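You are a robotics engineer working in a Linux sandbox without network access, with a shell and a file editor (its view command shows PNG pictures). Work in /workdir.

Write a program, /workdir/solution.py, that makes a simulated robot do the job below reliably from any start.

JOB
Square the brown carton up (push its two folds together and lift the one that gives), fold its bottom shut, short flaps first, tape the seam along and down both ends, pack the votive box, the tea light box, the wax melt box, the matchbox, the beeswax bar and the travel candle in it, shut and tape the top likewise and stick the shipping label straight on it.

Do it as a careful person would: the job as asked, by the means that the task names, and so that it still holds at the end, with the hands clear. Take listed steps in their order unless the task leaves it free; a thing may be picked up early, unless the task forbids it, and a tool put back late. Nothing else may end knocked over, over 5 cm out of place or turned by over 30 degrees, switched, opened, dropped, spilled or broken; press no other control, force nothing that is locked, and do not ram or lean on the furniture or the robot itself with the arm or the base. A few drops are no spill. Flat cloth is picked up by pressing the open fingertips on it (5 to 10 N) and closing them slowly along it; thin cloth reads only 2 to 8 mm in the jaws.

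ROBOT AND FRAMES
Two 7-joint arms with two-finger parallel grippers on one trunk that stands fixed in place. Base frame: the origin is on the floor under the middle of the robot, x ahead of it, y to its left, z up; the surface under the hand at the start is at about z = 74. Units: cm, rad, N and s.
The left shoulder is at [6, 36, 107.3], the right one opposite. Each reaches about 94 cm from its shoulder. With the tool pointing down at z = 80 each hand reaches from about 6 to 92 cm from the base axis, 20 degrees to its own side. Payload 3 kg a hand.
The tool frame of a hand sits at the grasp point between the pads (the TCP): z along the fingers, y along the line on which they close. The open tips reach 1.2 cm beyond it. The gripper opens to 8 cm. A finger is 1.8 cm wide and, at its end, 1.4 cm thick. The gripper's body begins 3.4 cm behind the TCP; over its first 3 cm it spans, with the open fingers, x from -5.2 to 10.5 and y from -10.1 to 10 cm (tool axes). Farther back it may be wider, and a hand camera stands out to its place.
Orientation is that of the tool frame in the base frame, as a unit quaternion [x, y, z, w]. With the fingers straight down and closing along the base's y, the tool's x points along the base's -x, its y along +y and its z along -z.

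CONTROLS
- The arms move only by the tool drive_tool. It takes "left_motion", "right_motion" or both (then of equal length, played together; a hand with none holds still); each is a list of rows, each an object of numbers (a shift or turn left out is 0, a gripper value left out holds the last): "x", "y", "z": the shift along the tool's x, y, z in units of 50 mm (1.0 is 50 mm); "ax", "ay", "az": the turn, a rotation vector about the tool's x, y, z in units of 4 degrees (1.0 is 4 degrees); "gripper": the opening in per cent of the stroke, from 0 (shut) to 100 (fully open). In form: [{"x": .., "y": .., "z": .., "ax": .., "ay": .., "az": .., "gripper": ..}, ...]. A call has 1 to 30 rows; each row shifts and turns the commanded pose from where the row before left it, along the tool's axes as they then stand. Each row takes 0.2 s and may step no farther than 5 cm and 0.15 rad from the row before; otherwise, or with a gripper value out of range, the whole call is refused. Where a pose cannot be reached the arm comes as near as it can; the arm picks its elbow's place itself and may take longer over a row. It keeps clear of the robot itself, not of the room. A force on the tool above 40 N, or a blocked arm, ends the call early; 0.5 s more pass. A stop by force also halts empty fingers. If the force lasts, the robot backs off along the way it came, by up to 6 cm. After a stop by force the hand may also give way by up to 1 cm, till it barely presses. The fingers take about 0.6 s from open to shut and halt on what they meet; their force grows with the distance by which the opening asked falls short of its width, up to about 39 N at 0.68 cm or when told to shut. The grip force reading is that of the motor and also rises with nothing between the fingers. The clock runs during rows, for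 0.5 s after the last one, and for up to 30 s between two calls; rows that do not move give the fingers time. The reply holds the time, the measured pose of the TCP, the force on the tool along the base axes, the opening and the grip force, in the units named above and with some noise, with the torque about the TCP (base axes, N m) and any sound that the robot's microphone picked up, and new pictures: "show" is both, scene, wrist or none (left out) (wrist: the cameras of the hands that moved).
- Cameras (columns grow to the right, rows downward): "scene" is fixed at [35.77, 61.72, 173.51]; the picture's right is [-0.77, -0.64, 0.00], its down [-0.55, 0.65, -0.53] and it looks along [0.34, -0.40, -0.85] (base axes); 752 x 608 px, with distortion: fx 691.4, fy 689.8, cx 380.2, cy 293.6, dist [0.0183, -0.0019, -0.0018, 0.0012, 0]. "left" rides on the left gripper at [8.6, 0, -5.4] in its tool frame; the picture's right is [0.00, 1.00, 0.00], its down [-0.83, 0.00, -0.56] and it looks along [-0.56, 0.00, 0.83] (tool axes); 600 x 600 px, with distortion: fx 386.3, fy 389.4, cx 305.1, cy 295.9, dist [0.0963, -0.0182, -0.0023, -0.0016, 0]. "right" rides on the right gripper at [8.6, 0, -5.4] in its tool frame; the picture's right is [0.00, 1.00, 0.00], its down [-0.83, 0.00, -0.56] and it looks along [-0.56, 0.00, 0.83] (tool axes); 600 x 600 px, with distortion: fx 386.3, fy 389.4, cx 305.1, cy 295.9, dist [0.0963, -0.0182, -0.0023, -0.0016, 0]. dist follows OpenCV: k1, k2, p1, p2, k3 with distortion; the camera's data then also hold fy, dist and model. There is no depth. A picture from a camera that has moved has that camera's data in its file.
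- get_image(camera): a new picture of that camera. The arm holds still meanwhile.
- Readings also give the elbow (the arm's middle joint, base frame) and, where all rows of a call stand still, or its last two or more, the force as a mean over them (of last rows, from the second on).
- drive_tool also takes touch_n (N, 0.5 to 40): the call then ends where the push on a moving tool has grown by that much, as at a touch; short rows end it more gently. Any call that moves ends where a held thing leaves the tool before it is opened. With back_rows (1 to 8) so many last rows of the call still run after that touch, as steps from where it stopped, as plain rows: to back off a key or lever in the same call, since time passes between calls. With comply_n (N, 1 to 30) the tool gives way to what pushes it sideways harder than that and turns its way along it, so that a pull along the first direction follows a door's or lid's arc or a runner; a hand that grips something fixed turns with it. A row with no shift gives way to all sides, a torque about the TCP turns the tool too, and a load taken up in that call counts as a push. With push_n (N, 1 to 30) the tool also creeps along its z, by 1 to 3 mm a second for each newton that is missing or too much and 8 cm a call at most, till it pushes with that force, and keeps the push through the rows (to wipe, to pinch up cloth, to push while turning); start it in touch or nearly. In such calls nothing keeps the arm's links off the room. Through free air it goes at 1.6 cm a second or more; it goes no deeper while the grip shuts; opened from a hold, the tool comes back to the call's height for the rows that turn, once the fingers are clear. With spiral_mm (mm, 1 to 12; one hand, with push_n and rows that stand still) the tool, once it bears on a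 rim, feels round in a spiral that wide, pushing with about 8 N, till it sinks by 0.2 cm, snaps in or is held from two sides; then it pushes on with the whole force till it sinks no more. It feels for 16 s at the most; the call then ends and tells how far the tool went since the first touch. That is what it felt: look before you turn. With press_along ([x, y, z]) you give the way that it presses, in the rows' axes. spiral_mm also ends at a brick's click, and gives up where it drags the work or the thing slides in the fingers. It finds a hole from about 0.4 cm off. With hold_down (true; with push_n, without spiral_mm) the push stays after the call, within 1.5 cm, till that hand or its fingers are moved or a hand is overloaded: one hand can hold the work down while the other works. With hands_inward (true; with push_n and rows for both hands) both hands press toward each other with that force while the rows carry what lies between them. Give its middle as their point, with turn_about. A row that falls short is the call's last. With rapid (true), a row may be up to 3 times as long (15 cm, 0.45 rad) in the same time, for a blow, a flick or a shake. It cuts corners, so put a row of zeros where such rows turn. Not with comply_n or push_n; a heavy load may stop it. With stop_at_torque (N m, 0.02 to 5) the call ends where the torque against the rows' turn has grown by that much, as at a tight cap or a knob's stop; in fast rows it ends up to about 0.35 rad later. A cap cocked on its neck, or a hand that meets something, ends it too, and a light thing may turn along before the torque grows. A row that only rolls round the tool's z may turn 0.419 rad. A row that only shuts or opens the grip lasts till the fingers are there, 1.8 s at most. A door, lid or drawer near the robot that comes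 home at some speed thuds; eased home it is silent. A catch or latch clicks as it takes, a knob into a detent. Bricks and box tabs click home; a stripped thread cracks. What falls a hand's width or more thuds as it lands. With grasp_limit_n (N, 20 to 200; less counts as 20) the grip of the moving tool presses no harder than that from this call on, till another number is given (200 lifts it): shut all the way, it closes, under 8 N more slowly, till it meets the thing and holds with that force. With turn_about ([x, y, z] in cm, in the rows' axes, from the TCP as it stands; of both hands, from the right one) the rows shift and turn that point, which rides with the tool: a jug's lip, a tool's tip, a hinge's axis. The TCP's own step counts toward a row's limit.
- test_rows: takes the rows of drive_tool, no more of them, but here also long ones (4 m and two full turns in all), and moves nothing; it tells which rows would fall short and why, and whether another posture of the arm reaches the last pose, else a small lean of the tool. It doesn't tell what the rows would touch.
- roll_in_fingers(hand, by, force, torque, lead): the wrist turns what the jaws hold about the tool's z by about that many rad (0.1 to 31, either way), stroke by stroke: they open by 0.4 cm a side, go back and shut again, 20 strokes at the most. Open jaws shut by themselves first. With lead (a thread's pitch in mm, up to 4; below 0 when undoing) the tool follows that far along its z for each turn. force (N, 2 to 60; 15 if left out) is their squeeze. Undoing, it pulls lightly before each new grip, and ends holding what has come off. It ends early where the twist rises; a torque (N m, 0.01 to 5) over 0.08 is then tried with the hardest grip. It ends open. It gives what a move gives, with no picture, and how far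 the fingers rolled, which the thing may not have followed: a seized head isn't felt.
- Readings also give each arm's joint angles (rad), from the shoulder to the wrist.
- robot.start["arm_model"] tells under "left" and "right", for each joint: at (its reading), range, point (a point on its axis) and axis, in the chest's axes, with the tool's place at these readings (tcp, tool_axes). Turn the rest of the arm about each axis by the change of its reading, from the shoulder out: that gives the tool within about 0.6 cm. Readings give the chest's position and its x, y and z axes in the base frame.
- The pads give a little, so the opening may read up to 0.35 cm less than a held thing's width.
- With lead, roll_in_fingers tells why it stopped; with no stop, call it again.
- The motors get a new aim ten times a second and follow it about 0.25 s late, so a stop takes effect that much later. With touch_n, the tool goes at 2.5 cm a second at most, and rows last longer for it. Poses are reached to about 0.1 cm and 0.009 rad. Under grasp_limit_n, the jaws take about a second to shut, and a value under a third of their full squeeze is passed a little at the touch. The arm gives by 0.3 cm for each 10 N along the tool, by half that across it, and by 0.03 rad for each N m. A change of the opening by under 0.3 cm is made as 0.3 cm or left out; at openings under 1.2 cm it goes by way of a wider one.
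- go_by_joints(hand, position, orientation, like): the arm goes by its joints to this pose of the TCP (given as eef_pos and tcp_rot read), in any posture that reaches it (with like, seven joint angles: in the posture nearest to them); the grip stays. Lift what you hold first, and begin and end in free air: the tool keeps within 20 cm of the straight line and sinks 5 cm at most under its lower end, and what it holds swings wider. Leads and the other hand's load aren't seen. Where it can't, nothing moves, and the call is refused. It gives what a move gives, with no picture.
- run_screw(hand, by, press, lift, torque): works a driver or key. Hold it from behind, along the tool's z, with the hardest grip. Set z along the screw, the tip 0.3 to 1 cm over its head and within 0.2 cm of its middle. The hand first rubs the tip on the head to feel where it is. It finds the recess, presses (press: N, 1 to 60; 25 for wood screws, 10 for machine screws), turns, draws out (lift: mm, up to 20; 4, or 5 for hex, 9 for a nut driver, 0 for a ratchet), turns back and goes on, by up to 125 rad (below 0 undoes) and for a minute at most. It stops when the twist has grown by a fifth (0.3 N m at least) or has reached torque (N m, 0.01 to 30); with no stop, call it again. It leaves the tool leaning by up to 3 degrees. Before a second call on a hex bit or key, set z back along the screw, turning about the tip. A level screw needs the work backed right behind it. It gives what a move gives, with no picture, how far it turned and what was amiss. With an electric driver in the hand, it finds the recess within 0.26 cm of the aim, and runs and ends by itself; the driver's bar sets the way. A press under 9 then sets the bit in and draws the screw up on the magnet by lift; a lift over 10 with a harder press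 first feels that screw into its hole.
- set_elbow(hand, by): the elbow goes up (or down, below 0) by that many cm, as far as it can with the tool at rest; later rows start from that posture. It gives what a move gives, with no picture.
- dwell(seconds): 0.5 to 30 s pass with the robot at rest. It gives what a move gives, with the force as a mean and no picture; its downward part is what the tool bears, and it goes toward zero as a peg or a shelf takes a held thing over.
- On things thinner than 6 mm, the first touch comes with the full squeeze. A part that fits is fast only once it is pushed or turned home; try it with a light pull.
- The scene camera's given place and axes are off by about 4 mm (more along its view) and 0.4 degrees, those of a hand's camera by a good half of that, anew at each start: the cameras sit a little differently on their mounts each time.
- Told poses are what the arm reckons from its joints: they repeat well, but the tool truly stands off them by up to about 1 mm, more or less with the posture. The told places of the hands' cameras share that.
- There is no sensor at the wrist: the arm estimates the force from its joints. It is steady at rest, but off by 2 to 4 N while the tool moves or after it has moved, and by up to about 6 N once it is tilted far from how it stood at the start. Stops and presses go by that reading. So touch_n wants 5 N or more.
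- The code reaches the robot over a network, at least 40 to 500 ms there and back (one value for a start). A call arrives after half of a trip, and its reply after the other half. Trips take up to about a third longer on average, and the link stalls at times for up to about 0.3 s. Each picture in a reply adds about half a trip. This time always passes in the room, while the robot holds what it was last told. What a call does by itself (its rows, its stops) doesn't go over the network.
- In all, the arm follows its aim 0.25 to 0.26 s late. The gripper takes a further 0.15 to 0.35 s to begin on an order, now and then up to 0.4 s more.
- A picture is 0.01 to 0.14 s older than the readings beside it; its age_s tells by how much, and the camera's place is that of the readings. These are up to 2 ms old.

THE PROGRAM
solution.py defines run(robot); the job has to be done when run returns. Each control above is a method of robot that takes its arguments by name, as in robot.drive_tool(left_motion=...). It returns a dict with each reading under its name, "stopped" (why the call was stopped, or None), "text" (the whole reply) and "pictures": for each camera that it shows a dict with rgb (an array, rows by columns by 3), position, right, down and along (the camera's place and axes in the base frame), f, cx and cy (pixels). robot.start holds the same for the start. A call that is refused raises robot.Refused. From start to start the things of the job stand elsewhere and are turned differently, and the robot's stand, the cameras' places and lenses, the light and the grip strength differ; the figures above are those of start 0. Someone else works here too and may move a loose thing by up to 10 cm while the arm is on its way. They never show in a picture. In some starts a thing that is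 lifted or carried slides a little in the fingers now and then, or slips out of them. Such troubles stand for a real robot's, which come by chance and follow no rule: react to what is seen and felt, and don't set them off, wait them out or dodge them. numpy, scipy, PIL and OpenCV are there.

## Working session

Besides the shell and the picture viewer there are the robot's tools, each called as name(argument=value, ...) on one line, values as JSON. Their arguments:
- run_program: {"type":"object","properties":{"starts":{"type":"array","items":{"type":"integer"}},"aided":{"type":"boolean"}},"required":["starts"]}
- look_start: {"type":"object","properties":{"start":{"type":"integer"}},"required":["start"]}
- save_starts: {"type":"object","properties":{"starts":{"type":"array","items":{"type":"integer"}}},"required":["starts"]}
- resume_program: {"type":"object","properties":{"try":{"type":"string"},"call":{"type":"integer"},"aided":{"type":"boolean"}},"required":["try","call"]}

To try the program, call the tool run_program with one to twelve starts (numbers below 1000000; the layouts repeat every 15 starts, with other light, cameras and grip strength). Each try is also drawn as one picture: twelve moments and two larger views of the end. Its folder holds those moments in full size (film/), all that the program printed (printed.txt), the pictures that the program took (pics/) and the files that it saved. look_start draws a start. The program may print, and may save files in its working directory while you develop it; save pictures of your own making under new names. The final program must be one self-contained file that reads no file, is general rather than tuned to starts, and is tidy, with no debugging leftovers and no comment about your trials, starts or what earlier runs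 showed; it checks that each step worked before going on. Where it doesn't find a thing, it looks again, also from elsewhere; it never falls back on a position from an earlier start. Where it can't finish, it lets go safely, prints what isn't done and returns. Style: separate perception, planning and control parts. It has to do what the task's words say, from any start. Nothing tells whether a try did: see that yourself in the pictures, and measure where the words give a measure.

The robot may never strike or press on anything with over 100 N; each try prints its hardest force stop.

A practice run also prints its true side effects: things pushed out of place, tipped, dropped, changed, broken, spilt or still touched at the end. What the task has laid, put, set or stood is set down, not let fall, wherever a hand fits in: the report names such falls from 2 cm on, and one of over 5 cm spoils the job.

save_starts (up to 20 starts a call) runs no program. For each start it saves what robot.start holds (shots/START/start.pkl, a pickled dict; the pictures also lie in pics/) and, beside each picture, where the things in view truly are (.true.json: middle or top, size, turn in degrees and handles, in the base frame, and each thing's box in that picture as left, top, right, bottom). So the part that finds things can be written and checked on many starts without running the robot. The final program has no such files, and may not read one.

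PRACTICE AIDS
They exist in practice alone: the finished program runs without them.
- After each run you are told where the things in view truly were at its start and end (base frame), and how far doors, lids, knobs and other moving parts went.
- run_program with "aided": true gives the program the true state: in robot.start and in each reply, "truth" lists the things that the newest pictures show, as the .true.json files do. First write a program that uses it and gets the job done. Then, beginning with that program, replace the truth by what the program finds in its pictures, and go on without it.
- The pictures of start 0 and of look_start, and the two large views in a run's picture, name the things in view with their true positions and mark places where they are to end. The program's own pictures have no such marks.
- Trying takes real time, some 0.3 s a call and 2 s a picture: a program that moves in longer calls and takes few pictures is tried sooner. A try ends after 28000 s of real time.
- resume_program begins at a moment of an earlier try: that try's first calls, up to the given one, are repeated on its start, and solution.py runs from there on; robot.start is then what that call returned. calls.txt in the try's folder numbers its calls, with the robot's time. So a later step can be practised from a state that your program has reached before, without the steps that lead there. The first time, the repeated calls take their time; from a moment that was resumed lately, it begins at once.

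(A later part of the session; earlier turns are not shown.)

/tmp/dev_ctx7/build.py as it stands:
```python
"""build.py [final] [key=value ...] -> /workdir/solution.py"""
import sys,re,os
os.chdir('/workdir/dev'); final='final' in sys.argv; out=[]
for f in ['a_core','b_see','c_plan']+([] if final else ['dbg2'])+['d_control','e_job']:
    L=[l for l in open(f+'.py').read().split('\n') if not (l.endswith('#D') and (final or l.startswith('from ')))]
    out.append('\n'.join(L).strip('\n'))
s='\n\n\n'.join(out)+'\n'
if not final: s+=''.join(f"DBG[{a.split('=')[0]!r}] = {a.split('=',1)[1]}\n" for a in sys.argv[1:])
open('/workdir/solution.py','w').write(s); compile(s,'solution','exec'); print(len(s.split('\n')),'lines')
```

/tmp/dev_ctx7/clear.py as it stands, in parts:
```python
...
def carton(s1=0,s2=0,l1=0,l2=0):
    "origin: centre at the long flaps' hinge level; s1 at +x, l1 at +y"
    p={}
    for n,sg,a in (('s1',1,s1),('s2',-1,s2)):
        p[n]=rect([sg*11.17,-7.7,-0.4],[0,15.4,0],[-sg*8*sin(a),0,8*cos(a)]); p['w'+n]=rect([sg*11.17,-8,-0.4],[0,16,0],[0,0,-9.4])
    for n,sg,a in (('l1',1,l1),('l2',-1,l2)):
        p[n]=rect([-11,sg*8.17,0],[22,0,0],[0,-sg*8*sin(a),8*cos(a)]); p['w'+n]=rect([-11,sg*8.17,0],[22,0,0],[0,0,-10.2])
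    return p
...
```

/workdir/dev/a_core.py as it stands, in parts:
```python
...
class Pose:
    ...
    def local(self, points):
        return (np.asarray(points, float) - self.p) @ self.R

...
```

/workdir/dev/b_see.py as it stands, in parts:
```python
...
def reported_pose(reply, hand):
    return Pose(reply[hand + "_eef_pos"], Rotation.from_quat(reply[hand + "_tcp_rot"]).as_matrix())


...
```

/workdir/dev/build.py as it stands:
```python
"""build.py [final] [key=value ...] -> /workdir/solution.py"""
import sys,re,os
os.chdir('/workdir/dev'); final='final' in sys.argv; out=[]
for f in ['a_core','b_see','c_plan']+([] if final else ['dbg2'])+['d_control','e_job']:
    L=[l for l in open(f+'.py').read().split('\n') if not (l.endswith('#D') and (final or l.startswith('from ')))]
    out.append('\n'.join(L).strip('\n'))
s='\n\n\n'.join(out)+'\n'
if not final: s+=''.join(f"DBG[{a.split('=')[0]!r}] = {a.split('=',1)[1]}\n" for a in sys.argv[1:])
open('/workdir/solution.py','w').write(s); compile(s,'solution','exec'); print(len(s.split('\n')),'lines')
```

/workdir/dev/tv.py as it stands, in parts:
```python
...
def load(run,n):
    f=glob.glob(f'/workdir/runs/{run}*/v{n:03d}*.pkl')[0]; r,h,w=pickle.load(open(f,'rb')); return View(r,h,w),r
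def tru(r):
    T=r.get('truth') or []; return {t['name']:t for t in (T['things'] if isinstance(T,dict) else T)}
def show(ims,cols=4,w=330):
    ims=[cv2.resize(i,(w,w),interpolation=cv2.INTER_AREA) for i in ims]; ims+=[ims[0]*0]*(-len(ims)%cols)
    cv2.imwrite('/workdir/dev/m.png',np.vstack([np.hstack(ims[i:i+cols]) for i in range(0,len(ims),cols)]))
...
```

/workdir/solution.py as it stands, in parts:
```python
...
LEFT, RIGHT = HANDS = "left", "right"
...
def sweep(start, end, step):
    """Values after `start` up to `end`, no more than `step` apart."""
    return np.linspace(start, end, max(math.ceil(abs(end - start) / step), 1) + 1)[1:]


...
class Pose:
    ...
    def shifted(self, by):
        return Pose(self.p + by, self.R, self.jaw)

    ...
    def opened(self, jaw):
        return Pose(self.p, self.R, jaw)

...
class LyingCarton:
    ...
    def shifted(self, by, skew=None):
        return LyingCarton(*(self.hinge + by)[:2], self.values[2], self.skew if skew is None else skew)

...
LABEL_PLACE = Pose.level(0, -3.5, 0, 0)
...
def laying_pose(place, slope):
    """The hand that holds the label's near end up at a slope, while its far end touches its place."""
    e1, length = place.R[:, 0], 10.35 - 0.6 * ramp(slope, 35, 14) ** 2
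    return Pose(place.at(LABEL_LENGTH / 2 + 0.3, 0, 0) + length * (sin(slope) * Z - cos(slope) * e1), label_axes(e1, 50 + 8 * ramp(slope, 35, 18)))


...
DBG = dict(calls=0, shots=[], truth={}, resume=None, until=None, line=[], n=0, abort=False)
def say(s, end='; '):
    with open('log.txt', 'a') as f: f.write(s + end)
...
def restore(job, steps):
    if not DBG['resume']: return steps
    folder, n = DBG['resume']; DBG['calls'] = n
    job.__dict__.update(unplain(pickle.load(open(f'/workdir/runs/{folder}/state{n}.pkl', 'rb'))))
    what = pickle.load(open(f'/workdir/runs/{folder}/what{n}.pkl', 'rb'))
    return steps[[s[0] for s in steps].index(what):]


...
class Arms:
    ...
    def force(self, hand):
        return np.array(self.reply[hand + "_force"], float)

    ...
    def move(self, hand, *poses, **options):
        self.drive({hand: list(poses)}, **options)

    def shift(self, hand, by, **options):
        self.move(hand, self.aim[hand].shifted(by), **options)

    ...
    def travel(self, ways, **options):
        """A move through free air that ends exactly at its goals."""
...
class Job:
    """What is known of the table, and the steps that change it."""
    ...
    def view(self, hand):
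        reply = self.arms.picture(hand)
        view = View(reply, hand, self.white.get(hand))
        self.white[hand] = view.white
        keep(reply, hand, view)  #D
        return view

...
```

run_program(starts=[27,28,29,20,22], aided=true)

```text
start 27: the program ran to its end; ended at 1324 s after 628 calls; force stops 2, the hardest at 40 N; side effects: pc label is still touched; picture: runs/078_start27/film.png
truly, at the start (base frame, cm): brown carton middle [72.7, 9.3, 74.2], turned -98.0 degrees; votive box middle [71.5, 46.7, 76.1], turned -11.0 degrees; brown carton inside top [68.3, 9.9, 82.3], turned -98.0 degrees; tea light box middle [86.1, 34.2, 75.7], turned 169.0 degrees; wax melt box middle [83.6, 43.8, 75.4], turned 125.0 degrees; matchbox middle [91.7, 13.8, 74.9], turned -124.0 degrees; beeswax bar middle [89.8, 25.1, 75.1], turned 21.0 degrees; travel candle middle [58.8, 43.9, 75.8], turned 21.0 degrees; shipping label middle [77.5, -44.0, 81.5], turned -90.0 degrees; vane wheel middle [35.0, 76.0, 80.6], turned 0.0 degrees; bell arm middle [24.0, 61.0, 77.5], turned 0.0 degrees; brown carton back bottom flap middle [61.3, -5.2, 75.1], turned to 0.0 degrees (shut 90.0, open 0.0); brown carton right bottom flap middle [61.3, -8.3, 74.5], turned to -0.0 degrees (shut 90.0, open 0.0); brown carton back wall middle [70.4, -6.6, 75.1], turned to 178.0 degrees (shut 90.0, open 0.0); brown carton front bottom flap middle [63.6, 10.6, 74.2], turned to 0.0 degrees (shut 90.0, open 0.0); brown carton left bottom flap middle [64.4, 13.5, 74.8], turned to 0.0 degrees (shut 90.0, open 0.0)
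truly, at the end (base frame, cm): brown carton middle [63.2, 16.7, 79.2], turned -1.0 degrees; shipping label middle [73.4, -7.4, 103.7], turned -94.0 degrees; brown carton front top flap middle [63.2, 12.6, 84.3], turned to 90.3 degrees (shut 90.0, open 0.0); brown carton left top flap middle [56.2, 8.7, 83.9], turned to 90.0 degrees (shut 90.0, open 0.0); brown carton right top flap middle [70.5, 8.3, 83.9], turned to 90.0 degrees (shut 90.0, open 0.0); brown carton back top flap middle [63.5, 4.4, 84.3], turned to 90.0 degrees (shut 90.0, open 0.0); brown carton left wall middle [52.2, 8.6, 79.2], turned to 88.5 degrees (shut 90.0, open 0.0); brown carton right wall middle [74.5, 8.4, 79.2], turned to 88.5 degrees (shut 90.0, open 0.0); brown carton back wall middle [63.5, 0.3, 79.2], turned to 91.5 degrees (shut 90.0, open 0.0); brown carton front bottom flap middle [63.2, 12.6, 74.2], turned to 90.0 degrees (shut 90.0, open 0.0); brown carton back bottom flap middle [63.5, 4.4, 74.2], turned to 90.0 degrees (shut 90.0, open 0.0); red tape gun middle [73.8, -29.7, 76.9], turned 10.0 degrees; leaflet middle [108.9, -2.0, 87.3], turned -90.0 degrees
truly, parts that move: brown carton back bottom flap turns from 90 (shut) to 0 (open) degrees: 0 at the start, -3.7 to 90.3 on the way, 90 at the end; brown carton right bottom flap turns from 90 (shut) to 0 (open) degrees: -0 at the start, -0 to 116.2 on the way, 89.8 at the end; brown carton back wall turns from 90 (shut) to 0 (open) degrees: 178 at the start, 45 to 178 on the way, 91.5 at the end; brown carton front bottom flap turns from 90 (shut) to 0 (open) degrees: 0 at the start, -1.5 to 90.3 on the way, 90 at the end; brown carton left bottom flap turns from 90 (shut) to 0 (open) degrees: 0 at the start, 0 to 113.2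 on the way, 89.7 at the end; brown carton right wall turns from 90 (shut) to 0 (open) degrees: 2 at the start, 2 to 135 on the way, 88.5 at the end; brown carton left wall turns from 90 (shut) to 0 (open) degrees: 2 at the start, 2 to 108.7 on the way, 88.5 at the end; brown carton left top flap turns from 90 (shut) to 0 (open) degrees: 0 at the start, 0 to 117.1 on the way, 90 at the end
Trying again: stopped in row 3 (right hand): the force on the tool passed its limit at 40 N (the readings are from after the stop); the commanded pose is now the measured one
Trying again: stopped in row 8 (right hand): the force on the tool passed its limit at 40 N (the readings are from after the stop); the commanded pose is now the measured one
Trying again: the label cannot be found
Stopped: the label cannot be found. Not done: stick the label on; get the label straight; put the tape gun back.

start 28: the program ran to its end; ended at 473 s after 262 calls; force stops 1, the hardest at 40 N; side effects: none; picture: runs/078_start28/film.png
truly, at the start (base frame, cm): brown carton middle [64.2, 15.3, 74.2], turned -82.0 degrees; votive box middle [58.6, 44.3, 76.1], turned -99.0 degrees; brown carton inside top [59.8, 14.7, 82.3], turned -82.0 degrees; tea light box middle [72.5, 55.8, 75.7], turned 121.0 degrees; wax melt box middle [82.8, 26.6, 75.4], turned -94.0 degrees; matchbox middle [91.5, 50.8, 74.9], turned 168.0 degrees; beeswax bar middle [69.1, 42.1, 75.1], turned 102.0 degrees; travel candle middle [78.7, 40.8, 75.8], turned 153.0 degrees; shipping label middle [69.4, -37.1, 81.5], turned -117.0 degrees; brown carton back bottom flap middle [57.2, -1.7, 75.1], turned to 0.0 degrees (shut 90.0, open 0.0); brown carton back wall middle [66.3, -0.5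, 75.1], turned to 178.0 degrees (shut 90.0, open 0.0); brown carton back top flap middle [75.3, 0.7, 75.1], turned to 0.0 degrees (shut 90.0, open 0.0); brown carton front bottom flap middle [55.1, 14.1, 74.2], turned to 0.0 degrees (shut 90.0, open 0.0); brown carton left bottom flap middle [55.1, 17.2, 74.8], turned to 0.0 degrees (shut 90.0, open 0.0); red tape gun middle [78.5, -17.7, 76.9], turned 6.0 degrees; brown carton left wall middle [63.8, 18.3, 74.8], turned to 2.0 degrees (shut 90.0, open 0.0)
truly, at the end (base frame, cm): brown carton middle [63.6, 15.9, 87.1], turned 179.0 degrees; votive box middle [58.6, 44.3, 76.1], turned -99.0 degrees; brown carton inside top [63.5, 7.7, 91.6], turned 179.0 degrees; tea light box middle [71.7, 55.7, 75.7], turned 122.0 degrees; wax melt box middle [82.8, 26.6, 75.4], turned -94.0 degrees; matchbox middle [61.0, 56.0, 74.9], turned 99.0 degrees; beeswax bar middle [69.1, 42.1, 75.1], turned 102.0 degrees; travel candle middle [78.7, 40.8, 75.8], turned 153.0 degrees; shipping label middle [69.4, -37.1, 81.5], turned -117.0 degrees; brown carton front bottom flap middle [63.6, 11.8, 92.2], turned to 90.3 degrees (shut 90.0, open 0.0); brown carton back bottom flap middle [62.8, 3.6, 92.2], turned to 90.2 degrees (shut 90.0, open 0.0); brown carton back wall middle [62.8, -0.4, 87.1], turned to 92.3 degrees (shut 90.0, open 0.0); brown carton right bottom flap middle [56.1, 7.7, 91.8], turned to 90.0 degrees (shut 90.0, open 0.0); brown carton left bottom flap middle [70.3, 7.8, 91.8], turned to 90.0 degrees (shut 90.0, open 0.0); brown carton right wall middle [52.0, 7.8, 87.1], turned to 87.7 degrees (shut 90.0, open 0.0); brown carton left wall middle [74.4, 7.6, 87.1], turned to 87.7 degrees (shut 90.0, open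 0.0)
truly, parts that move: brown carton back bottom flap turns from 90 (shut) to 0 (open) degrees: 0 at the start, -3.3 to 90.3 on the way, 90.2 at the end; brown carton back wall turns from 90 (shut) to 0 (open) degrees: 178 at the start, 45 to 178 on the way, 92.3 at the end; brown carton back top flap turns from 90 (shut) to 0 (open) degrees: 0 at the start, 0 to 1.5 on the way, 1.5 at the end; brown carton front bottom flap turns from 90 (shut) to 0 (open) degrees: 0 at the start, -1.5 to 90.3 on the way, 90.3 at the end; brown carton left bottom flap turns from 90 (shut) to 0 (open) degrees: 0 at the start, 0 to 126.1 on the way, 90 at the end; brown carton left wall turns from 90 (shut) to 0 (open) degrees: 2 at the start, 2 to 107.6 on the way, 87.7 at the end; brown carton left top flap turns from 90 (shut) to 0 (open) degrees: 0 at the start, 0 to 0 on the way, -0 at the end; brown carton front top flap turns from 90 (shut) to 0 (open) degrees: 0 at the start, 0 to 0.8 on the way, 0.8 at the end
Trying again: stopped in row 15 (right hand): the force on the tool passed its limit at 40 N (the readings are from after the stop); the commanded pose is now the measured one
Trying again: left hand out of reach, approached as far as the arm can: row 20 (row 20: joint 2, 7 at its end (1 is at the shoulder); short by 0.3 cm and 0.07 rad)
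Trying again: left hand out of reach, approached as far as the arm can: row 20 (row 20: joint 2, 7 at its end (1 is at the shoulder); short by 0.3 cm and 0.07 rad)
Stopped: left hand out of reach, approached as far as the arm can: row 20 (row 20: joint 2, 7 at its end (1 is at the shoulder); short by 0.3 cm and 0.07 rad). Not done: turn the carton over; pack the goods; shut and tape the top; stick the label on; get the label straight; put the tape gun back.

start 29: the program ran to its end; ended at 2451 s after 1126 calls; force stops 0; side effects: none; picture: runs/078_start29/film.png
truly, at the start (base frame, cm): brown carton middle [70.4, 6.1, 74.2], turned -95.0 degrees; votive box middle [92.9, 16.5, 76.1], turned -93.0 degrees; brown carton inside top [65.9, 6.5, 82.3], turned -95.0 degrees; tea light box middle [68.1, 43.5, 75.7], turned 138.0 degrees; wax melt box middle [92.8, 27.8, 75.4], turned -163.0 degrees; matchbox middle [72.8, 24.3, 74.9], turned 97.0 degrees; beeswax bar middle [58.6, 44.9, 75.1], turned 101.0 degrees; travel candle middle [79.0, 42.9, 75.8], turned -14.0 degrees; shipping label middle [69.6, -45.0, 81.5], turned -87.0 degrees; brown carton back bottom flap middle [59.8, -9.0, 75.1], turned to 0.0 degrees (shut 90.0, open 0.0); brown carton right bottom flap middle [60.0, -12.0, 74.5], turned to -0.0 degrees (shut 90.0, open 0.0); brown carton back wall middle [68.9, -9.8, 75.1], turned to 178.0 degrees (shut 90.0, open 0.0); brown carton right wall middle [68.7, -12.8, 74.5], turned to 2.0 degrees (shut 90.0, open 0.0); brown carton front bottom flap middle [61.3, 7.0, 74.2], turned to 0.0 degrees (shut 90.0, open 0.0); brown carton left bottom flap middle [61.9, 9.9, 74.8], turned to 0.0 degrees (shut 90.0, open 0.0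); brown carton back top flap middle [78.0, -10.6, 75.1], turned to 0.0 degrees (shut 90.0, open 0.0)
truly, at the end (base frame, cm): brown carton middle [60.5, 13.7, 87.1], turned 167.0 degrees; votive box middle [74.4, 51.4, 76.1], turned -170.0 degrees; tea light box middle [68.1, 43.5, 75.7], turned 138.0 degrees; wax melt box middle [88.0, 36.6, 75.4], turned -168.0 degrees; beeswax bar middle [58.6, 44.9, 75.1], turned 101.0 degrees; travel candle middle [79.0, 42.9, 75.8], turned -14.0 degrees; shipping label middle [69.6, -45.0, 81.5], turned -87.0 degrees; brown carton front bottom flap middle [59.8, 10.6, 94.7], turned to 52.5 degrees (shut 90.0, open 0.0); brown carton back bottom flap middle [57.6, 0.9, 94.7], turned to 52.5 degrees (shut 90.0, open 0.0); brown carton right bottom flap middle [51.8, 7.3, 92.0], turned to 87.3 degrees (shut 90.0, open 0.0); brown carton left bottom flap middle [65.6, 4.2, 92.0], turned to 87.3 degrees (shut 90.0, open 0.0); brown carton right wall middle [47.8, 8.2, 87.1], turned to 89.9 degrees (shut 90.0, open 0.0); brown carton back wall middle [56.9, -2.2, 87.1], turned to 90.1 degrees (shut 90.0, open 0.0); brown carton left wall middle [69.6, 3.3, 87.1], turned to 89.9 degrees (shut 90.0, open 0.0); brown carton right top flap middle [47.8, 8.2, 78.4], turned to -0.0 degrees (shut 90.0, open 0.0); brown carton front top flap middle [60.5, 13.7, 78.0], turned to 1.2 degrees (shut 90.0, open 0.0)
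truly, parts that move: brown carton back bottom flap turns from 90 (shut) to 0 (open) degrees: 0 at the start, -2.5 to 90.3 on the way, 52.5 at the end; brown carton right bottom flap turns from 90 (shut) to 0 (open) degrees: -0 at the start, -0 to 115.4 on the way, 87.3 at the end; brown carton back wall turns from 90 (shut) to 0 (open) degrees: 178 at the start, 45 to 178 on the way, 90.1 at the end; brown carton right wall turns from 90 (shut) to 0 (open) degrees: 2 at the start, 2 to 135 on the way, 89.9 at the end; brown carton front bottom flap turns from 90 (shut) to 0 (open) degrees: 0 at the start, -1.5 to 90.3 on the way, 52.5 at the end; brown carton left bottom flap turns from 90 (shut) to 0 (open) degrees: 0 at the start, 0 to 113.9 on the way, 87.3 at the end; brown carton back top flap turns from 90 (shut) to 0 (open) degrees: 0 at the start, -0.1 to 1.1 on the way, 0.6 at the end; brown carton left wall turns from 90 (shut) to 0 (open) degrees: 2 at the start, 2 to 109.4 on the way, 89.9 at the end
Trying again: things are not where they were near the wax melt box
Trying again: the gun has slid in the fingers
Trying again: the tape gun does not get back to its place
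Trying again: the tape gun does not get back to its place
Trying again: the tape gun does not get back to its place
Trying again: the tape gun does not get back to its place
Trying again: the tape gun does not get back to its place
Trying again: the tape gun does not get back to its place
Trying again: the tape gun does not get back to its place
Trying again: the tape gun does not get back to its place
Trying again: the tape gun does not get back to its place
Trying again: the tape gun does not get back to its place
Trying again: the tape gun does not get back to its place
Trying again: the tape gun does not get back to its place
Trying again: the tape gun does not get back to its place
Stopped: the tape gun does not get back to its place. Not done: shut and tape the bottom; put the tape gun aside; turn the carton over; pack the goods; shut and tape the top; stick the label on; get the label straight; put the tape gun back.

start 20: the program ran to its end; ended at 1119 s after 536 calls; force stops 0; side effects: none; picture: runs/078_start20/film.png
truly, at the start (base frame, cm): brown carton middle [73.0, 18.0, 74.2], turned -90.0 degrees; votive box middle [61.6, 35.3, 76.1], turned 82.0 degrees; brown carton inside top [68.5, 18.0, 82.3], turned -90.0 degrees; tea light box middle [67.4, 52.5, 75.7], turned 165.0 degrees; wax melt box middle [83.0, 57.3, 75.4], turned -156.0 degrees; matchbox middle [76.6, 33.6, 74.9], turned -75.0 degrees; beeswax bar middle [91.4, 19.4, 75.1], turned -45.0 degrees; travel candle middle [56.2, 49.1, 75.8], turned -73.0 degrees; brown carton back wall middle [73.0, 2.0, 75.1], turned to 178.0 degrees (shut 90.0, open 0.0); brown carton back bottom flap middle [63.9, 2.0, 75.1], turned to 0.0 degrees (shut 90.0, open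 0.0); brown carton right bottom flap middle [64.3, -1.0, 74.5], turned to -0.0 degrees (shut 90.0, open 0.0); brown carton back top flap middle [82.1, 2.0, 75.1], turned to 0.0 degrees (shut 90.0, open 0.0); red tape gun middle [73.9, -19.1, 76.9], turned 10.0 degrees; brown carton front bottom flap middle [63.9, 18.0, 74.2], turned to 0.0 degrees (shut 90.0, open 0.0); brown carton left wall middle [73.0, 21.0, 74.8], turned to 2.0 degrees (shut 90.0, open 0.0); brown carton left bottom flap middle [64.3, 21.0, 74.8], turned to 0.0 degrees (shut 90.0, open 0.0)
truly, at the end (base frame, cm): brown carton middle [62.7, 15.2, 79.2], turned -2.0 degrees; shipping label middle [62.0, 3.5, 84.5], turned -93.0 degrees
truly, parts that move: brown carton back wall turns from 90 (shut) to 0 (open) degrees: 178 at the start, 45 to 178 on the way, 91.1 at the end; brown carton back bottom flap turns from 90 (shut) to 0 (open) degrees: 0 at the start, -2.6 to 90.3 on the way, 90 at the end; brown carton right bottom flap turns from 90 (shut) to 0 (open) degrees: -0 at the start, -0 to 121.1 on the way, 89.8 at the end; brown carton back top flap turns from 90 (shut) to 0 (open) degrees: 0 at the start, -90.4 to 90.3 on the way, 90.1 at the end; brown carton front bottom flap turns from 90 (shut) to 0 (open) degrees: 0 at the start, -1.5 to 90.3 on the way, 90 at the end; brown carton left wall turns from 90 (shut) to 0 (open) degrees: 2 at the start, 2 to 110.3 on the way, 88.9 at the end; brown carton left bottom flap turns from 90 (shut) to 0 (open) degrees: 0 at the start, 0 to 118.8 on the way, 89.7 at the end; brown carton right wall turns from 90 (shut) to 0 (open) degrees: 2 at the start, 2 to 135 on the way, 88.9 at the end
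Trying again: things are not where they were near the tea light box
The carton is packed, taped and labelled.

start 22: the program ran to its end; ended at 1108 s after 562 calls; force stops 0; side effects: none; picture: runs/078_start22/film.png
truly, at the start (base frame, cm): brown carton middle [68.2, 5.9, 74.2], turned -83.0 degrees; votive box middle [71.0, 35.7, 76.1], turned -68.0 degrees; brown carton inside top [63.8, 5.4, 82.3], turned -83.0 degrees; tea light box middle [63.8, 48.0, 75.7], turned 78.0 degrees; wax melt box middle [67.8, 24.4, 75.4], turned 171.0 degrees; matchbox middle [57.9, 35.2, 74.9], turned 123.0 degrees; beeswax bar middle [85.5, 29.7, 75.1], turned -145.0 degrees; travel candle middle [86.0, 17.8, 75.8], turned 178.0 degrees; shipping label middle [77.3, -46.3, 81.5], turned -115.0 degrees; brown carton back bottom flap middle [61.0, -11.0, 75.1], turned to 0.0 degrees (shut 90.0, open 0.0); brown carton back wall middle [70.0, -10.0, 75.1], turned to 178.0 degrees (shut 90.0, open 0.0); brown carton front bottom flap middle [59.1, 4.8, 74.2], turned to 0.0 degrees (shut 90.0, open 0.0); brown carton left bottom flap middle [59.2, 7.9, 74.8], turned to 0.0 degrees (shut 90.0, open 0.0); brown carton left wall middle [67.9, 8.9, 74.8], turned to 2.0 degrees (shut 90.0, open 0.0); brown carton back top flap middle [79.1, -8.9, 75.1], turned to 0.0 degrees (shut 90.0, open 0.0); red tape gun middle [73.4, -29.6, 76.9], turned 4.0 degrees
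truly, at the end (base frame, cm): brown carton middle [63.4, 15.9, 79.2], turned -2.0 degrees; shipping label middle [63.2, 4.3, 84.5], turned -92.0 degrees
truly, parts that move: brown carton back bottom flap turns from 90 (shut) to 0 (open) degrees: 0 at the start, -2.6 to 90.3 on the way, 90 at the end; brown carton back wall turns from 90 (shut) to 0 (open) degrees: 178 at the start, 45 to 178 on the way, 91.5 at the end; brown carton front bottom flap turns from 90 (shut) to 0 (open) degrees: 0 at the start, -1.5 to 90.3 on the way, 90 at the end; brown carton left bottom flap turns from 90 (shut) to 0 (open) degrees: 0 at the start, 0 to 124 on the way, 89.7 at the end; brown carton left wall turns from 90 (shut) to 0 (open) degrees: 2 at the start, 2 to 109.7 on the way, 88.5 at the end; brown carton back top flap turns from 90 (shut) to 0 (open) degrees: 0 at the start, -90.9 to 90.3 on the way, 90.1 at the end; brown carton left top flap turns from 90 (shut) to 0 (open) degrees: 0 at the start, 0 to 118.8 on the way, 90 at the end; brown carton right bottom flap turns from 90 (shut) to 0 (open) degrees: -0 at the start, -0 to 119.9 on the way, 89.8 at the end
Trying again: the fingers did not close on the travel candle
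The carton is packed, taped and labelled.
```

```bash
cd /workdir/dev; ./lg 078
```

```text
== 078_start20
 [0] find: end 67.0; C@12 q1.00 72.5,6.8,-0,2 e-0.5,-0.2,-0,0;  [12] lay: ~ [34] square: drag [-12.  -3.]; C71 61,-6,1 s45; sunk0.34; slid-0.1,-0.1; C95 61,-9,1 s81;  [95] stand: C99 61,-9,1 s81; C116 63,8,-1 s80;  [116] shut: C120 63,8,-1 s80; ~TAPED  [212] put:  [214] turn:  [238] pack:  FAILED@262 things are not where they were near the tea light box pack_good:1916;  L[68.4,52.0,84.5]F[1,-1,1]w8.0 R[44.0,-36.0,110.0]F[0,-2,1]w8.0;  [387] shut: ~TAPED slide-0.4,-1; ~ [491] stick:  [527] get: ~label off [ 0.1 -0.1  0. ] -0.3;  [533] put: 

== 078_start22
 [0] find: end 57.5;  [14] lay:  FAILED@19 the fingers did not close on the travel candle move_good:1857 pick:1846;  L[86.2,17.8,76.9]F[1,1,0]w0.0 R[44.0,-36.0,110.0]F[2,-1,-1]w8.0;  [67] square: drag [-4.  3.]; C104 66,-7,6 s44; sunk0.29; sunk0.70; slid0.2,0.0; C129 67,-10,6 s82;  [129] stand: C133 67,-10,6 s82; C150 63,8,-0 s80;  [150] shut: C154 63,8,-0 s80; ~TAPED  [245] put:  [247] turn:  [271] pack: in [0.4,3.2,2.1] y0 t0;  [415] shut: slide0.5,-0; TAPED slide-0.5,1; ~ [517] stick:  [553] get: ~label off [-0.1 -0.1  0. ] -0.2;  [559] put: 

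== 078_start27
 [0] find: gun e0.5,-0.4,0 q0.89; lab e0.5,-0.6,-0 q0.99; end 57.5;  [13] lay:  [53] square: drag [-2.  2.]; C@90 q0.96 66.6,-5.4,-9,45 e0.1,-0.5,-1,2; sunk0.13; sunk0.37; slid1.2,1.1; !105 set_creases<square: stopped in row 3 (right hand): F 40 N;  FAILED@105 stopped in row 3 (right hand): the force on the tool passed its limit  square:1990 set_creases:1310 move:1159;  L[67.8,42.9,102.1]F[0,-1,-3]w0.0 R[67.4,0.1,90.5]F[-2,0,3]w4.0; C116 68,2,-9 s51; sunk0.14; sunk0.42; slid1.0,1.1; C141 68,0,-9 s83;  [141] stand: C145 68,0,-9 s83; C162 64,8,-0 s81;  [162] shut: C166 64,8,-0 s81; ~C@202 q1.00 64.3,7.6,-7,88,87,91,90,86 e0.5,0.4,0 th88 ; TAPED  [259] put:  [261] turn:  [286] pack: tea0.6;  [446] shut: C@489 q1.00 63.8,8.1,-0,91,83,87,90,92 e0.5,0.4,1 th88 ; TAPED ~ [546] stick: lab e0.4,-0.6,-0 q0.97; !574 smooth_label<put_label_on: stopped in row 8 (right hand): F 40 N;  FAILED@574 stopped in row 8 (right hand): the force on the tool passed its limit  put_label_on:2134 smooth_label:1678 travel:1171;  L[63.7,13.9,86.0]F[-2,-1,0]w8.0 R[67.8,3.4,91.6]F[-1,0,1]w0.1; ~lab@594 unseen; lab@596 unseen; lab e24.1,14.4,41 q0.31; lab e37.8,9.7,-10 q0.61; lab e21.0,3.4,-23 q0.07;  FAILED@602 the label cannot be found put_label_on:2131 pick_label:2113;  L[63.5,13.6,85.9]F[-7,0,21]w8.0 R[78.7,-8.4,105.1]F[-2,0,0]w8.0; lab e32.1,3.5,1 q0.35; lab e23.3,32.5,23 q0.40; lab@621 unseen; lab e38.1,11.7,-9 q0.56; lab e21.0,3.5,-24 q0.07;  FAILED@625 the label cannot be found persist:1821 put_label_on:2131 pick_label:2113;  L[63.4,14.0,85.9]F[-10,0,23]w8.0 R[78.7,-8.3,105.0]F[-1,0,0]w8.0; 

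== 078_start28
 [0] find: end 67.5;  [13] lay:  [33] square: C61 67,-3,6 s42; !68 set_creases<square: stopped in row 15 (right hand): F 40 N;  FAILED@68 stopped in row 15 (right hand): the force on the tool passed its limit square:1990 set_creases:1292 move:1159;  L[64.5,20.0,75.7]F[1,1,1]w0.0 R[67.0,-5.1,90.9]F[3,-1,2]w4.0; C79 67,-0,6 s42; sunk0.19; sunk0.59; slid0.5,0.0; C104 67,-2,6 s80;  [104] stand: C108 67,-2,6 s80; C125 63,8,1 s80;  [125] shut: C129 63,8,2 s80; TAPED  [218] put:  [220] turn: !227 turn_over<turn_upright: left hand out of reach, approached as far as the arm can: row 20 (row 20: joint 2, 7 at its end (1 is at the shoulder); short by 0;  FAILED@227 left hand out of reach, approached as far as the arm can: row 20 (row  turn_upright:2099 turn_over:1583 travel:1171;  L[62.2,22.8,100.1]F[2,0,3]w0.0 R[62.5,-8.0,100.6]F[4,2,1]w8.0; !229 let_go: left hand out of reach, approached as far as the arm can: row 4 (row 4: joint 2, 7 at its end (1 is at the shoulder); short by 1.1; ~!233 jump<look<find_carton<turn_upright: left hand out of reach, approached as far as the arm can: row 3 (row 3: joint 2, 7 at its end (1 is at the shoulder); short by 1.1; !242 turn_over<turn_upright: left hand out of reach, approached as far as the arm can: row 20 (row 20: joint 2, 7 at its end (1 is at the shoulder); short by 0;  FAILED@242 left hand out of reach, approached as far as the arm can: row 20 (row  turn_upright:2099 turn_over:1583 travel:1171;  L[62.3,22.7,100.2]F[3,1,1]w0.0 R[62.6,-7.9,100.6]F[5,1,1]w8.0; !244 let_go: left hand out of reach, approached as far as the arm can: row 4 (row 4: joint 2, 7 at its end (1 is at the shoulder); short by 1.1; ~!248 jump<look<find_carton<turn_upright: left hand out of reach, approached as far as the arm can: row 3 (row 3: joint 2, 7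 at its end (1

== 078_start29
 [0] find: end 57.0;  [12] lay: wax e1.7,-2.2,1;  FAILED@14 things are not where they were near the wax melt box move_good:1857;  L[85.7,25.8,83.2]F[1,0,0]w8.0 R[44.0,-36.0,110.0]F[0,-1,0]w8.0;  [38] square: drag [-6.  1.]; C76 63,-6,-4 s44; sunk0.30; sunk0.75; slid0.1,-0.1; C102 63,-8,-5 s82;  [102] stand: C106 63,-8,-5 s82; C122 63,7,-0 s81;  [122] shut: C126 63,7,-0 s81; slide2.0,-22;  FAILED@172 the gun has slid in the fingers ;  L[60.3,6.7,93.8]F[-2,3,26]w7.9 R[80.7,1.6,105.9]F[2,-2,-5]w2.2; slide2.0,-22; slide-6.0,-12; stray 68,-30,5 m-0.2; gun q0.69; stray 59,-29,5 m-0.2; gun q0.63; stray 58,-29,6 m-0.2; gun q0.58; stray 57,-29,6 m-0.2; gun q0.59; stray 57,-29,6 m-0.2;  FAILED@243 the tape gun does not get back to its place bring_gun:2075 pick_gun:2053;  L[60.4,6.6,93.8]F[2,2,23]w7.9 R[71.9,-32.0,87.6]F[1,0,0]w5.5; gun q0.59; stray 57,-29,6 m-0.2; gun q0.58; stray 57,-29,6 m-0.2; gun q0.58; stray 57,-29,6 m-0.2; gun q0.59; stray 57,-29,6 m-0.2; gun q0.59; stray 57,-29,6 m-0.2;  FAILED@306 the tape gun does not get back to its place bring_gun:2075 pick_gun:2053;  L[60.4,6.6,93.8]F[0,1,24]w7.9 R[71.9,-32.1,87.5]F[0,0,0]w5.5; gun q0.58; stray 57,-29,6 m-0.2; gun q0.61; stray 57,-29,6 m-0.2; gun q0.57; stray 57,-29,6 m-0.2; gun q0.60; stray 57,-29,7 m-0.2; gun q0.57; stray 57,-29,6 m-0.2;  FAILED@371 the tape gun does not get back to its place bring_gun:2075 pick_gun:2053;  L[60.4,6.6,93.8]F[2,0,26]w7.9 R[71.9,-31.9,87.6]F[-1,-1,-1]w5.5; gun q0.59; stray 57,-29,6 m-0.2; gun q0.60; stray 57,-29,7 m-0.2; gun q0.58; stray 57,-29,7 m-0.2; gun q0.63; stray 57,-29,6 m-0.2; gun q0.58; stray 57,-29,7 m-0.2;  FAILED@434 the tape gun does not get back to its place shut_and_tape:2085 persist:1821 bring_gun:2075 pick_gun:2053;  L[60.4,6.7,93.8]F[1,0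,25]w7.9 R[72.0,-32.0,87.6]F[-
```

```bash
cd /workdir/dev; cat last.py; cat tv.py; ls ../runs/078_start27 | head -100 | tr '\n' ' '
```

```text
"""last.py RUN n1 n2 ... [cols w]: montage of kept views"""
from tv import *
run=sys.argv[1]; fs=sorted(glob.glob(f'/workdir/runs/{run}*/v*.pkl')); print([f.split('/')[-1][1:-4] for f in fs] if len(fs)<40 else '')
sel=[f for k in sys.argv[2].split(',') for f in ([fs[int(k[1:])]] if k[0]=='i' else [g for g in fs if g.split('/')[-1][1:4]==k.zfill(3)])]
ims=[]
for f in sel:
    r,h,w=pickle.load(open(f,'rb')); ims.append(np.ascontiguousarray(r['pictures'][h]['rgb'][...,::-1]))
show(ims,*map(int,sys.argv[3:]))
import sys,pickle,glob
from b_see import *
from tsee import overlay
def load(run,n):
    f=glob.glob(f'/workdir/runs/{run}*/v{n:03d}*.pkl')[0]; r,h,w=pickle.load(open(f,'rb')); return View(r,h,w),r
def tru(r):
    T=r.get('truth') or []; return {t['name']:t for t in (T['things'] if isinstance(T,dict) else T)}
def show(ims,cols=4,w=330):
    ims=[cv2.resize(i,(w,w),interpolation=cv2.INTER_AREA) for i in ims]; ims+=[ims[0]*0]*(-len(ims)%cols)
    cv2.imwrite('/workdir/dev/m.png',np.vstack([np.hstack(ims[i:i+cols]) for i in range(0,len(ims),cols)]))
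def loadpic(run,name,white=None):
    import json
    f=glob.glob(f'/workdir/runs/{run}*/pics/{name}.json')[0]; d=json.load(open(f)); hand=name.split('_')[1]
    d['rgb']=cv2.imread(f[:-4]+'png')[...,::-1]
    R=np.column_stack([d[k] for k in ('right','down','along')]); Rc=np.array([[0,1,0],[-.83,0,-.56],[-.56,0,.83]]).T
    Rt=Rotation.from_matrix(R@Rc.T); p=np.array(d['position'])-Rt.apply([8.6,0,-5.4]); r={'pictures':{hand:d}}
    for h in HANDS: r.update({h+'_eef_pos':p if h==hand else [0,0,300],h+'_tcp_rot':Rt.as_quat(),h+'_gripper_width':8,h+'_elbow':np.array([0,0,320])})
    return View(r,hand,white)
calls.txt film film.png log.txt pics printed.txt solution.py state0.pkl state13.pkl state141.pkl state162.pkl state259.pkl state261.pkl state286.pkl state446.pkl state53.pkl state546.pkl v003r.pkl v005r.pkl v009l.pkl v011l.pkl v013l.pkl v016l.pkl v033l.pkl v036l.pkl v053l.pkl v055l.pkl v057r.pkl v064l.pkl v066r.pkl v068l.pkl v069r.pkl v086l.pkl v090r.pkl v093l.pkl v094r.pkl v113l.pkl v116r.pkl v118l.pkl v119r.pkl v137l.pkl v141r.pkl v143l.pkl v145r.pkl v149l.pkl v150r.pkl v159l.pkl v162r.pkl v164l.pkl v166r.pkl v168l.pkl v169r.pkl v176l.pkl v181r.pkl v183l.pkl v184r.pkl v202r.pkl v204r.pkl v206r.pkl v209r.pkl v214r.pkl v243r.pkl v247r.pkl v255l.pkl v259r.pkl v261r.pkl v263l.pkl v265r.pkl v270l.pkl v271r.pkl v284l.pkl v286r.pkl v288l.pkl v290r.pkl v292l.pkl v293r.pkl v301l.pkl v305r.pkl v308l.pkl v311l.pkl v328l.pkl v332l.pkl v334l.pkl v348l.pkl v352l.pkl v355l.pkl v369l.pkl v373l.pkl v375l.pkl v390l.pkl v393l.pkl v406l.pkl v410l.pkl v412l.pkl v427l.pkl v431l.pkl v433l.pkl v446l.pkl v450l.pkl v452r.pkl 
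```

```bash
cd /workdir/dev; ls ../runs/078_start27/v5[4-9]* | xargs -n1 basename | tr '\n' ' '; sed -n '555,580p' ../runs/078_start27/calls.txt | cut -c1-220; ls ../runs/078_start27/film
```

```text
v542l.pkl v546r.pkl v548l.pkl v550r.pkl v557r.pkl v561r.pkl v567r.pkl v581l.pkl v586r.pkl v594r.pkl v596r.pkl v598r.pkl 555 1172.4 s drive_tool
556 1175.3 s go_by_joints
557 1175.7 s get_image
558 1181.2 s go_by_joints
559 1182.6 s drive_tool
560 1183.0 s test_rows
561 1183.4 s get_image
562 1185.7 s drive_tool
563 1188.0 s drive_tool
564 1189.8 s drive_tool
565 1192.3 s drive_tool
566 1196.3 s drive_tool
567 1196.7 s get_image
568 1202.2 s drive_tool
569 1203.7 s drive_tool
570 1207.5 s drive_tool
571 1208.8 s drive_tool
572 1212.7 s drive_tool
573 1215.4 s drive_tool
574 1217.9 s drive_tool
575 1218.9 s drive_tool
576 1220.6 s drive_tool
577 1222.6 s drive_tool
578 1224.3 s drive_tool
579 1226.2 s drive_tool
580 1228.6 s go_by_joints
00_0s.png
01_47s.png
02_104s.png
03_150s.png
04_211s.png
05_298s.png
06_463s.png
07_640s.png
08_836s.png
09_977s.png
10_1150s.png
11_1324s.png
```

```bash
cd /workdir/dev; ./rp last.py 078_start27 561,567,581,586 2 500
```

```text
(no output)
```

View /workdir/dev/m.png

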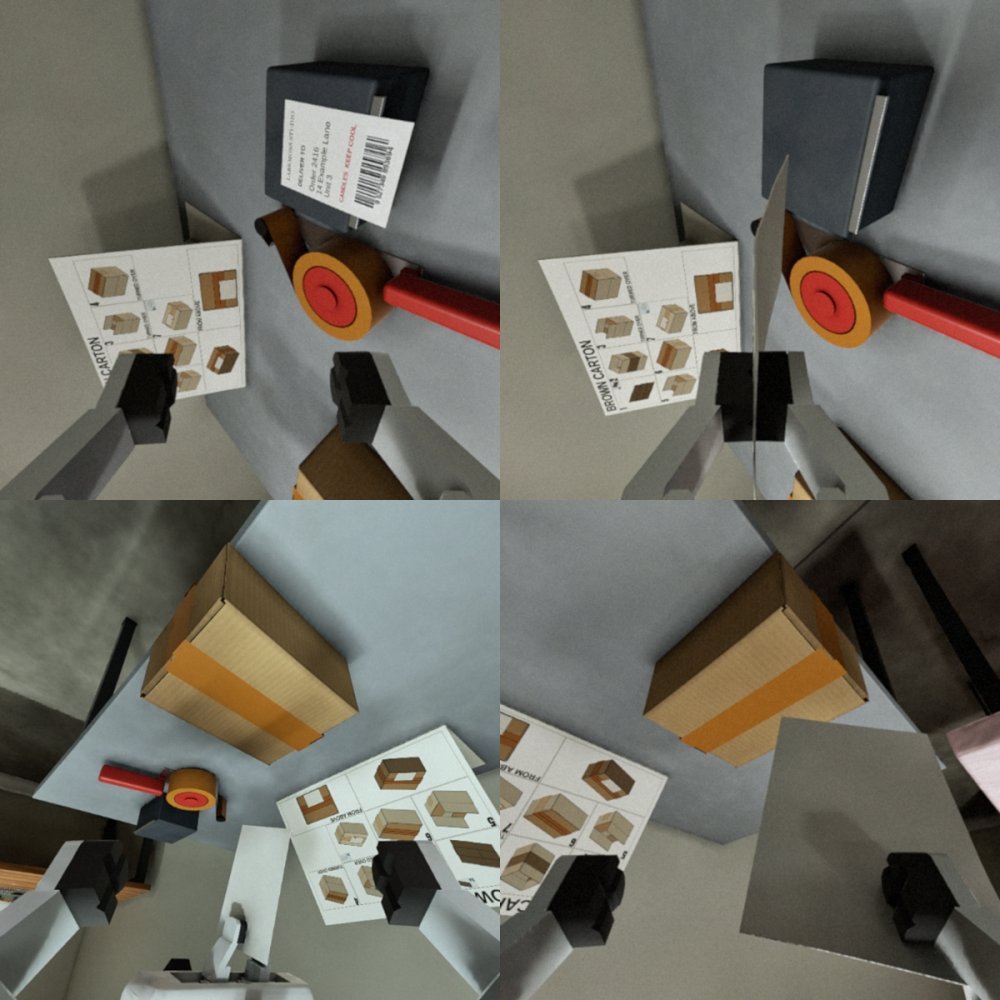

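```bash
cd /workdir/dev; cat > t.py <<'E'
from tv import *
ims=[]
for run in ['078_start27','078_start20','078_start22','071_start24','071_start25','071_start26','068_start21','068_start18']:
    fs=sorted(glob.glob(f'/workdir/runs/{run}/v*r.pkl'))
    for f in fs:
        r,h,w=pickle.load(open(f,'rb'))
        if r['right_gripper_width']<0.5 and r['right_eef_pos'][1]<-25:
            t=tru(r).get('shipping label'); p=reported_pose(r,'right')
            print(run,f[-8:],r['right_gripper_width'],r['right_finger_force'], None if not t else (p.local(t['centre']).round(2),t.get('tilt'),t.get('yaw')), p.p.round(1))
            ims.append(np.ascontiguousarray(r['pictures'][h]['rgb'][...,::-1]))
show(ims,4,330)
E
./rp t.py; grep -ho "label F[^;]*" ../runs/078*/log.txt ../runs/071*/log.txt
```

```text
078_start27 567r.pkl 0.05 37.2 (array([-0.23,  0.86,  4.5 ]), 51, -90.0) [ 66.4 -44.2  99.1]
078_start20 512r.pkl 0.03 30.0 (array([0.02, 0.86, 4.62]), 51, -90.0) [ 66.2 -34.   99.1]
078_start22 538r.pkl 0.03 29.3 (array([-0.19,  0.78,  4.36]), 51, -115.0) [ 67.2 -41.6  98.9]
071_start24 536r.pkl 0.04 36.8 (array([0.19, 0.86, 4.53]), 51, -90.0) [ 66.2 -43.9  99. ]
071_start25 584r.pkl 0.03 27.2 (array([-0.15,  0.89,  4.59]), 51, -90.0) [ 66.3 -34.3  99. ]
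071_start26 496r.pkl 0.03 35.0 (array([0.13, 0.79, 4.48]), 51, -90.0) [ 66.3 -38.8  99. ]
068_start18 573r.pkl 0.04 31.3 (array([-0.12,  0.82,  4.54]), 51, -94.0) [ 61.  -44.1  99. ]
label F[-4,2,21]w8.0 F[1,-1,3]w0.0
label F[-7,2,21]w8.0 F[1,0,2]w0.0
label F[-9,-1,21]w8.0 F[2,0,6]w0.1
label F[-7,1,21]w8.0 F[4,0,3]w0.0
label F[-8,0,22]w8.0 F[3,0,6]w0.0
label F[-6,2,21]w8.0 F[0,-1,8]w0.0
```

```bash
cd /workdir/dev; cat > x_label.py <<'E'
def run(robot):
    job=Job(robot); restore(job,[("stick the label on",)]); arms=job.arms; DBG['calls']=0
    place=job.carton.top*LABEL_PLACE
    def pic(tag):
        job.view(RIGHT); t=DBG['shots'][-1].get('shipping label')
        say(f"\n{tag}@{DBG['calls']} F{arms.force(RIGHT).round(1)} {place.local(t['centre']).round(2) if t else None} {t and t['tilt']}")
    e1, first = place.R[:, 0], laying_pose(place, 58)
    arms.travel({RIGHT: [first.shifted(6 * Z), first.shifted(Z)]}, step=2.5); pic('over')
    arms.move(RIGHT, first, step=0.4); pic('first')
    arms.move(RIGHT, *[laying_pose(place, slope) for slope in sweep(58, 35, 3)]); pic('35')
    arms.move(RIGHT, *[laying_pose(place, slope) for slope in sweep(35, 14.5, 3)]); pic('14')
    arms.move(RIGHT, *[arms.aim[RIGHT].shifted(0.25 * Z).opened(1.6)] * 2); pic('open')
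    arms.shift(RIGHT, -2 * e1, step=0.3); pic('back2')
    arms.shift(RIGHT, -2.5 * e1, step=0.3); pic('back4')
    arms.shift(RIGHT, -3 * e1 + 8 * Z, step=1); pic('up')
E
python build.py resume="('078_start27',546)"; cat x_label.py >> ../solution.py
```

```text
2175 lines
```

resume_program(try="078_start27", call=567, aided=true)

```text
start 27: the program ran to its end; ended at 1223 s after 17 calls; force stops 1, the hardest at 40 N; side effects: pc carton front top is still touched; picture: runs/079_start27/film.png
truly, at the start (base frame, cm): brown carton middle [72.7, 9.3, 74.2], turned -98.0 degrees; votive box middle [71.5, 46.7, 76.1], turned -11.0 degrees; brown carton inside top [68.3, 9.9, 82.3], turned -98.0 degrees; tea light box middle [86.1, 34.2, 75.7], turned 169.0 degrees; wax melt box middle [83.6, 43.8, 75.4], turned 125.0 degrees; matchbox middle [91.7, 13.8, 74.9], turned -124.0 degrees; beeswax bar middle [89.8, 25.1, 75.1], turned 21.0 degrees; travel candle middle [58.8, 43.9, 75.8], turned 21.0 degrees; shipping label middle [77.5, -44.0, 81.5], turned -90.0 degrees; vane wheel middle [35.0, 76.0, 80.6], turned 0.0 degrees; bell arm middle [24.0, 61.0, 77.5], turned 0.0 degrees; brown carton back bottom flap middle [61.3, -5.2, 75.1], turned to 0.0 degrees (shut 90.0, open 0.0); brown carton right bottom flap middle [61.3, -8.3, 74.5], turned to -0.0 degrees (shut 90.0, open 0.0); brown carton back wall middle [70.4, -6.6, 75.1], turned to 178.0 degrees (shut 90.0, open 0.0); brown carton front bottom flap middle [63.6, 10.6, 74.2], turned to 0.0 degrees (shut 90.0, open 0.0); brown carton left bottom flap middle [64.4, 13.5, 74.8], turned to 0.0 degrees (shut 90.0, open 0.0)
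truly, at the end (base frame, cm): brown carton middle [63.4, 15.8, 79.2], turned -1.0 degrees; votive box middle [64.1, 10.7, 76.4], turned 1.0 degrees; tea light box middle [63.7, 3.9, 76.0], turned -90.0 degrees; wax melt box middle [63.7, 10.5, 79.9], turned 90.0 degrees; travel candle middle [63.7, 3.5, 79.6], turned 9.0 degrees; shipping label middle [63.3, 4.3, 84.5], turned -92.0 degrees; brown carton front top flap middle [63.3, 11.8, 84.3], turned to 90.3 degrees (shut 90.0, open 0.0); brown carton left top flap middle [56.3, 7.9, 83.9], turned to 90.0 degrees (shut 90.0, open 0.0); brown carton back top flap middle [63.6, 3.5, 84.3], turned to 90.1 degrees (shut 90.0, open 0.0); brown carton front bottom flap middle [63.3, 11.8, 74.2], turned to 90.0 degrees (shut 90.0, open 0.0); brown carton right wall middle [74.6, 7.5, 79.2], turned to 88.5 degrees (shut 90.0, open 0.0); brown carton left wall middle [52.3, 7.8, 79.2], turned to 88.5 degrees (shut 90.0, open 0.0); brown carton left bottom flap middle [56.3, 7.9, 74.5], turned to 89.7 degrees (shut 90.0, open 0.0); brown carton back wall middle [63.5, -0.5, 79.2], turned to 91.5 degrees (shut 90.0, open 0.0); red tape gun middle [73.8, -29.7, 76.9], turned 10.0 degrees
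truly, parts that move: brown carton back bottom flap turns from 90 (shut) to 0 (open) degrees: 0 at the start, -3.7 to 90.3 on the way, 90 at the end; brown carton right bottom flap turns from 90 (shut) to 0 (open) degrees: -0 at the start, -0 to 116.2 on the way, 89.7 at the end; brown carton back wall turns from 90 (shut) to 0 (open) degrees: 178 at the start, 45 to 178 on the way, 91.5 at the end; brown carton front bottom flap turns from 90 (shut) to 0 (open) degrees: 0 at the start, -1.5 to 90.3 on the way, 90 at the end; brown carton left bottom flap turns from 90 (shut) to 0 (open) degrees: 0 at the start, 0 to 113.2 on the way, 89.7 at the end; brown carton left wall turns from 90 (shut) to 0 (open) degrees: 2 at the start, 2 to 135 on the way, 88.5 at the end; brown carton left top flap turns from 90 (shut) to 0 (open) degrees: 0 at the start, 0 to 117.1 on the way, 90 at the end; brown carton front top flap turns from 90 (shut) to 0 (open) degrees: 0 at the start, -84.1 to 90.3 on the way, 90.3 at the end
```

```bash
cd /workdir/dev; cat ../runs/079*/log.txt; ./rp last.py 079 i0,i1,i2,i3,i4,i5,i6,i7 4 400
```

```text
over@3 F[-0.8 -0.3  2.5] [2.97 0.18 5.85] 59; 
first@5 F[-0.6  0.   1.5] [2.97 0.18 4.85] 59; 
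35@7 F[0.1 0.4 1.6] [1.37 0.22 3.35] 37; 
14@9 F[-1.8 -0.1  3.1] [0.77 0.1  1.65] 3; 
open@11 F[-0.7 -0.1  1.4] [0.28 0.08 1.55] 19; 
back2@13 F[ 0.1 -0.7  1.8] [0.07 0.18 0.75] 7; 
back4@15 F[-1.1  0.9  1.8] [-0.03  0.17 -0.05] 0; 
up@17 F[-0.2  0.4  1.8] [-0.03  0.17 -0.05] 0; ['003r', '005r', '007r', '009r', '011r', '013r', '015r', '017r']
```

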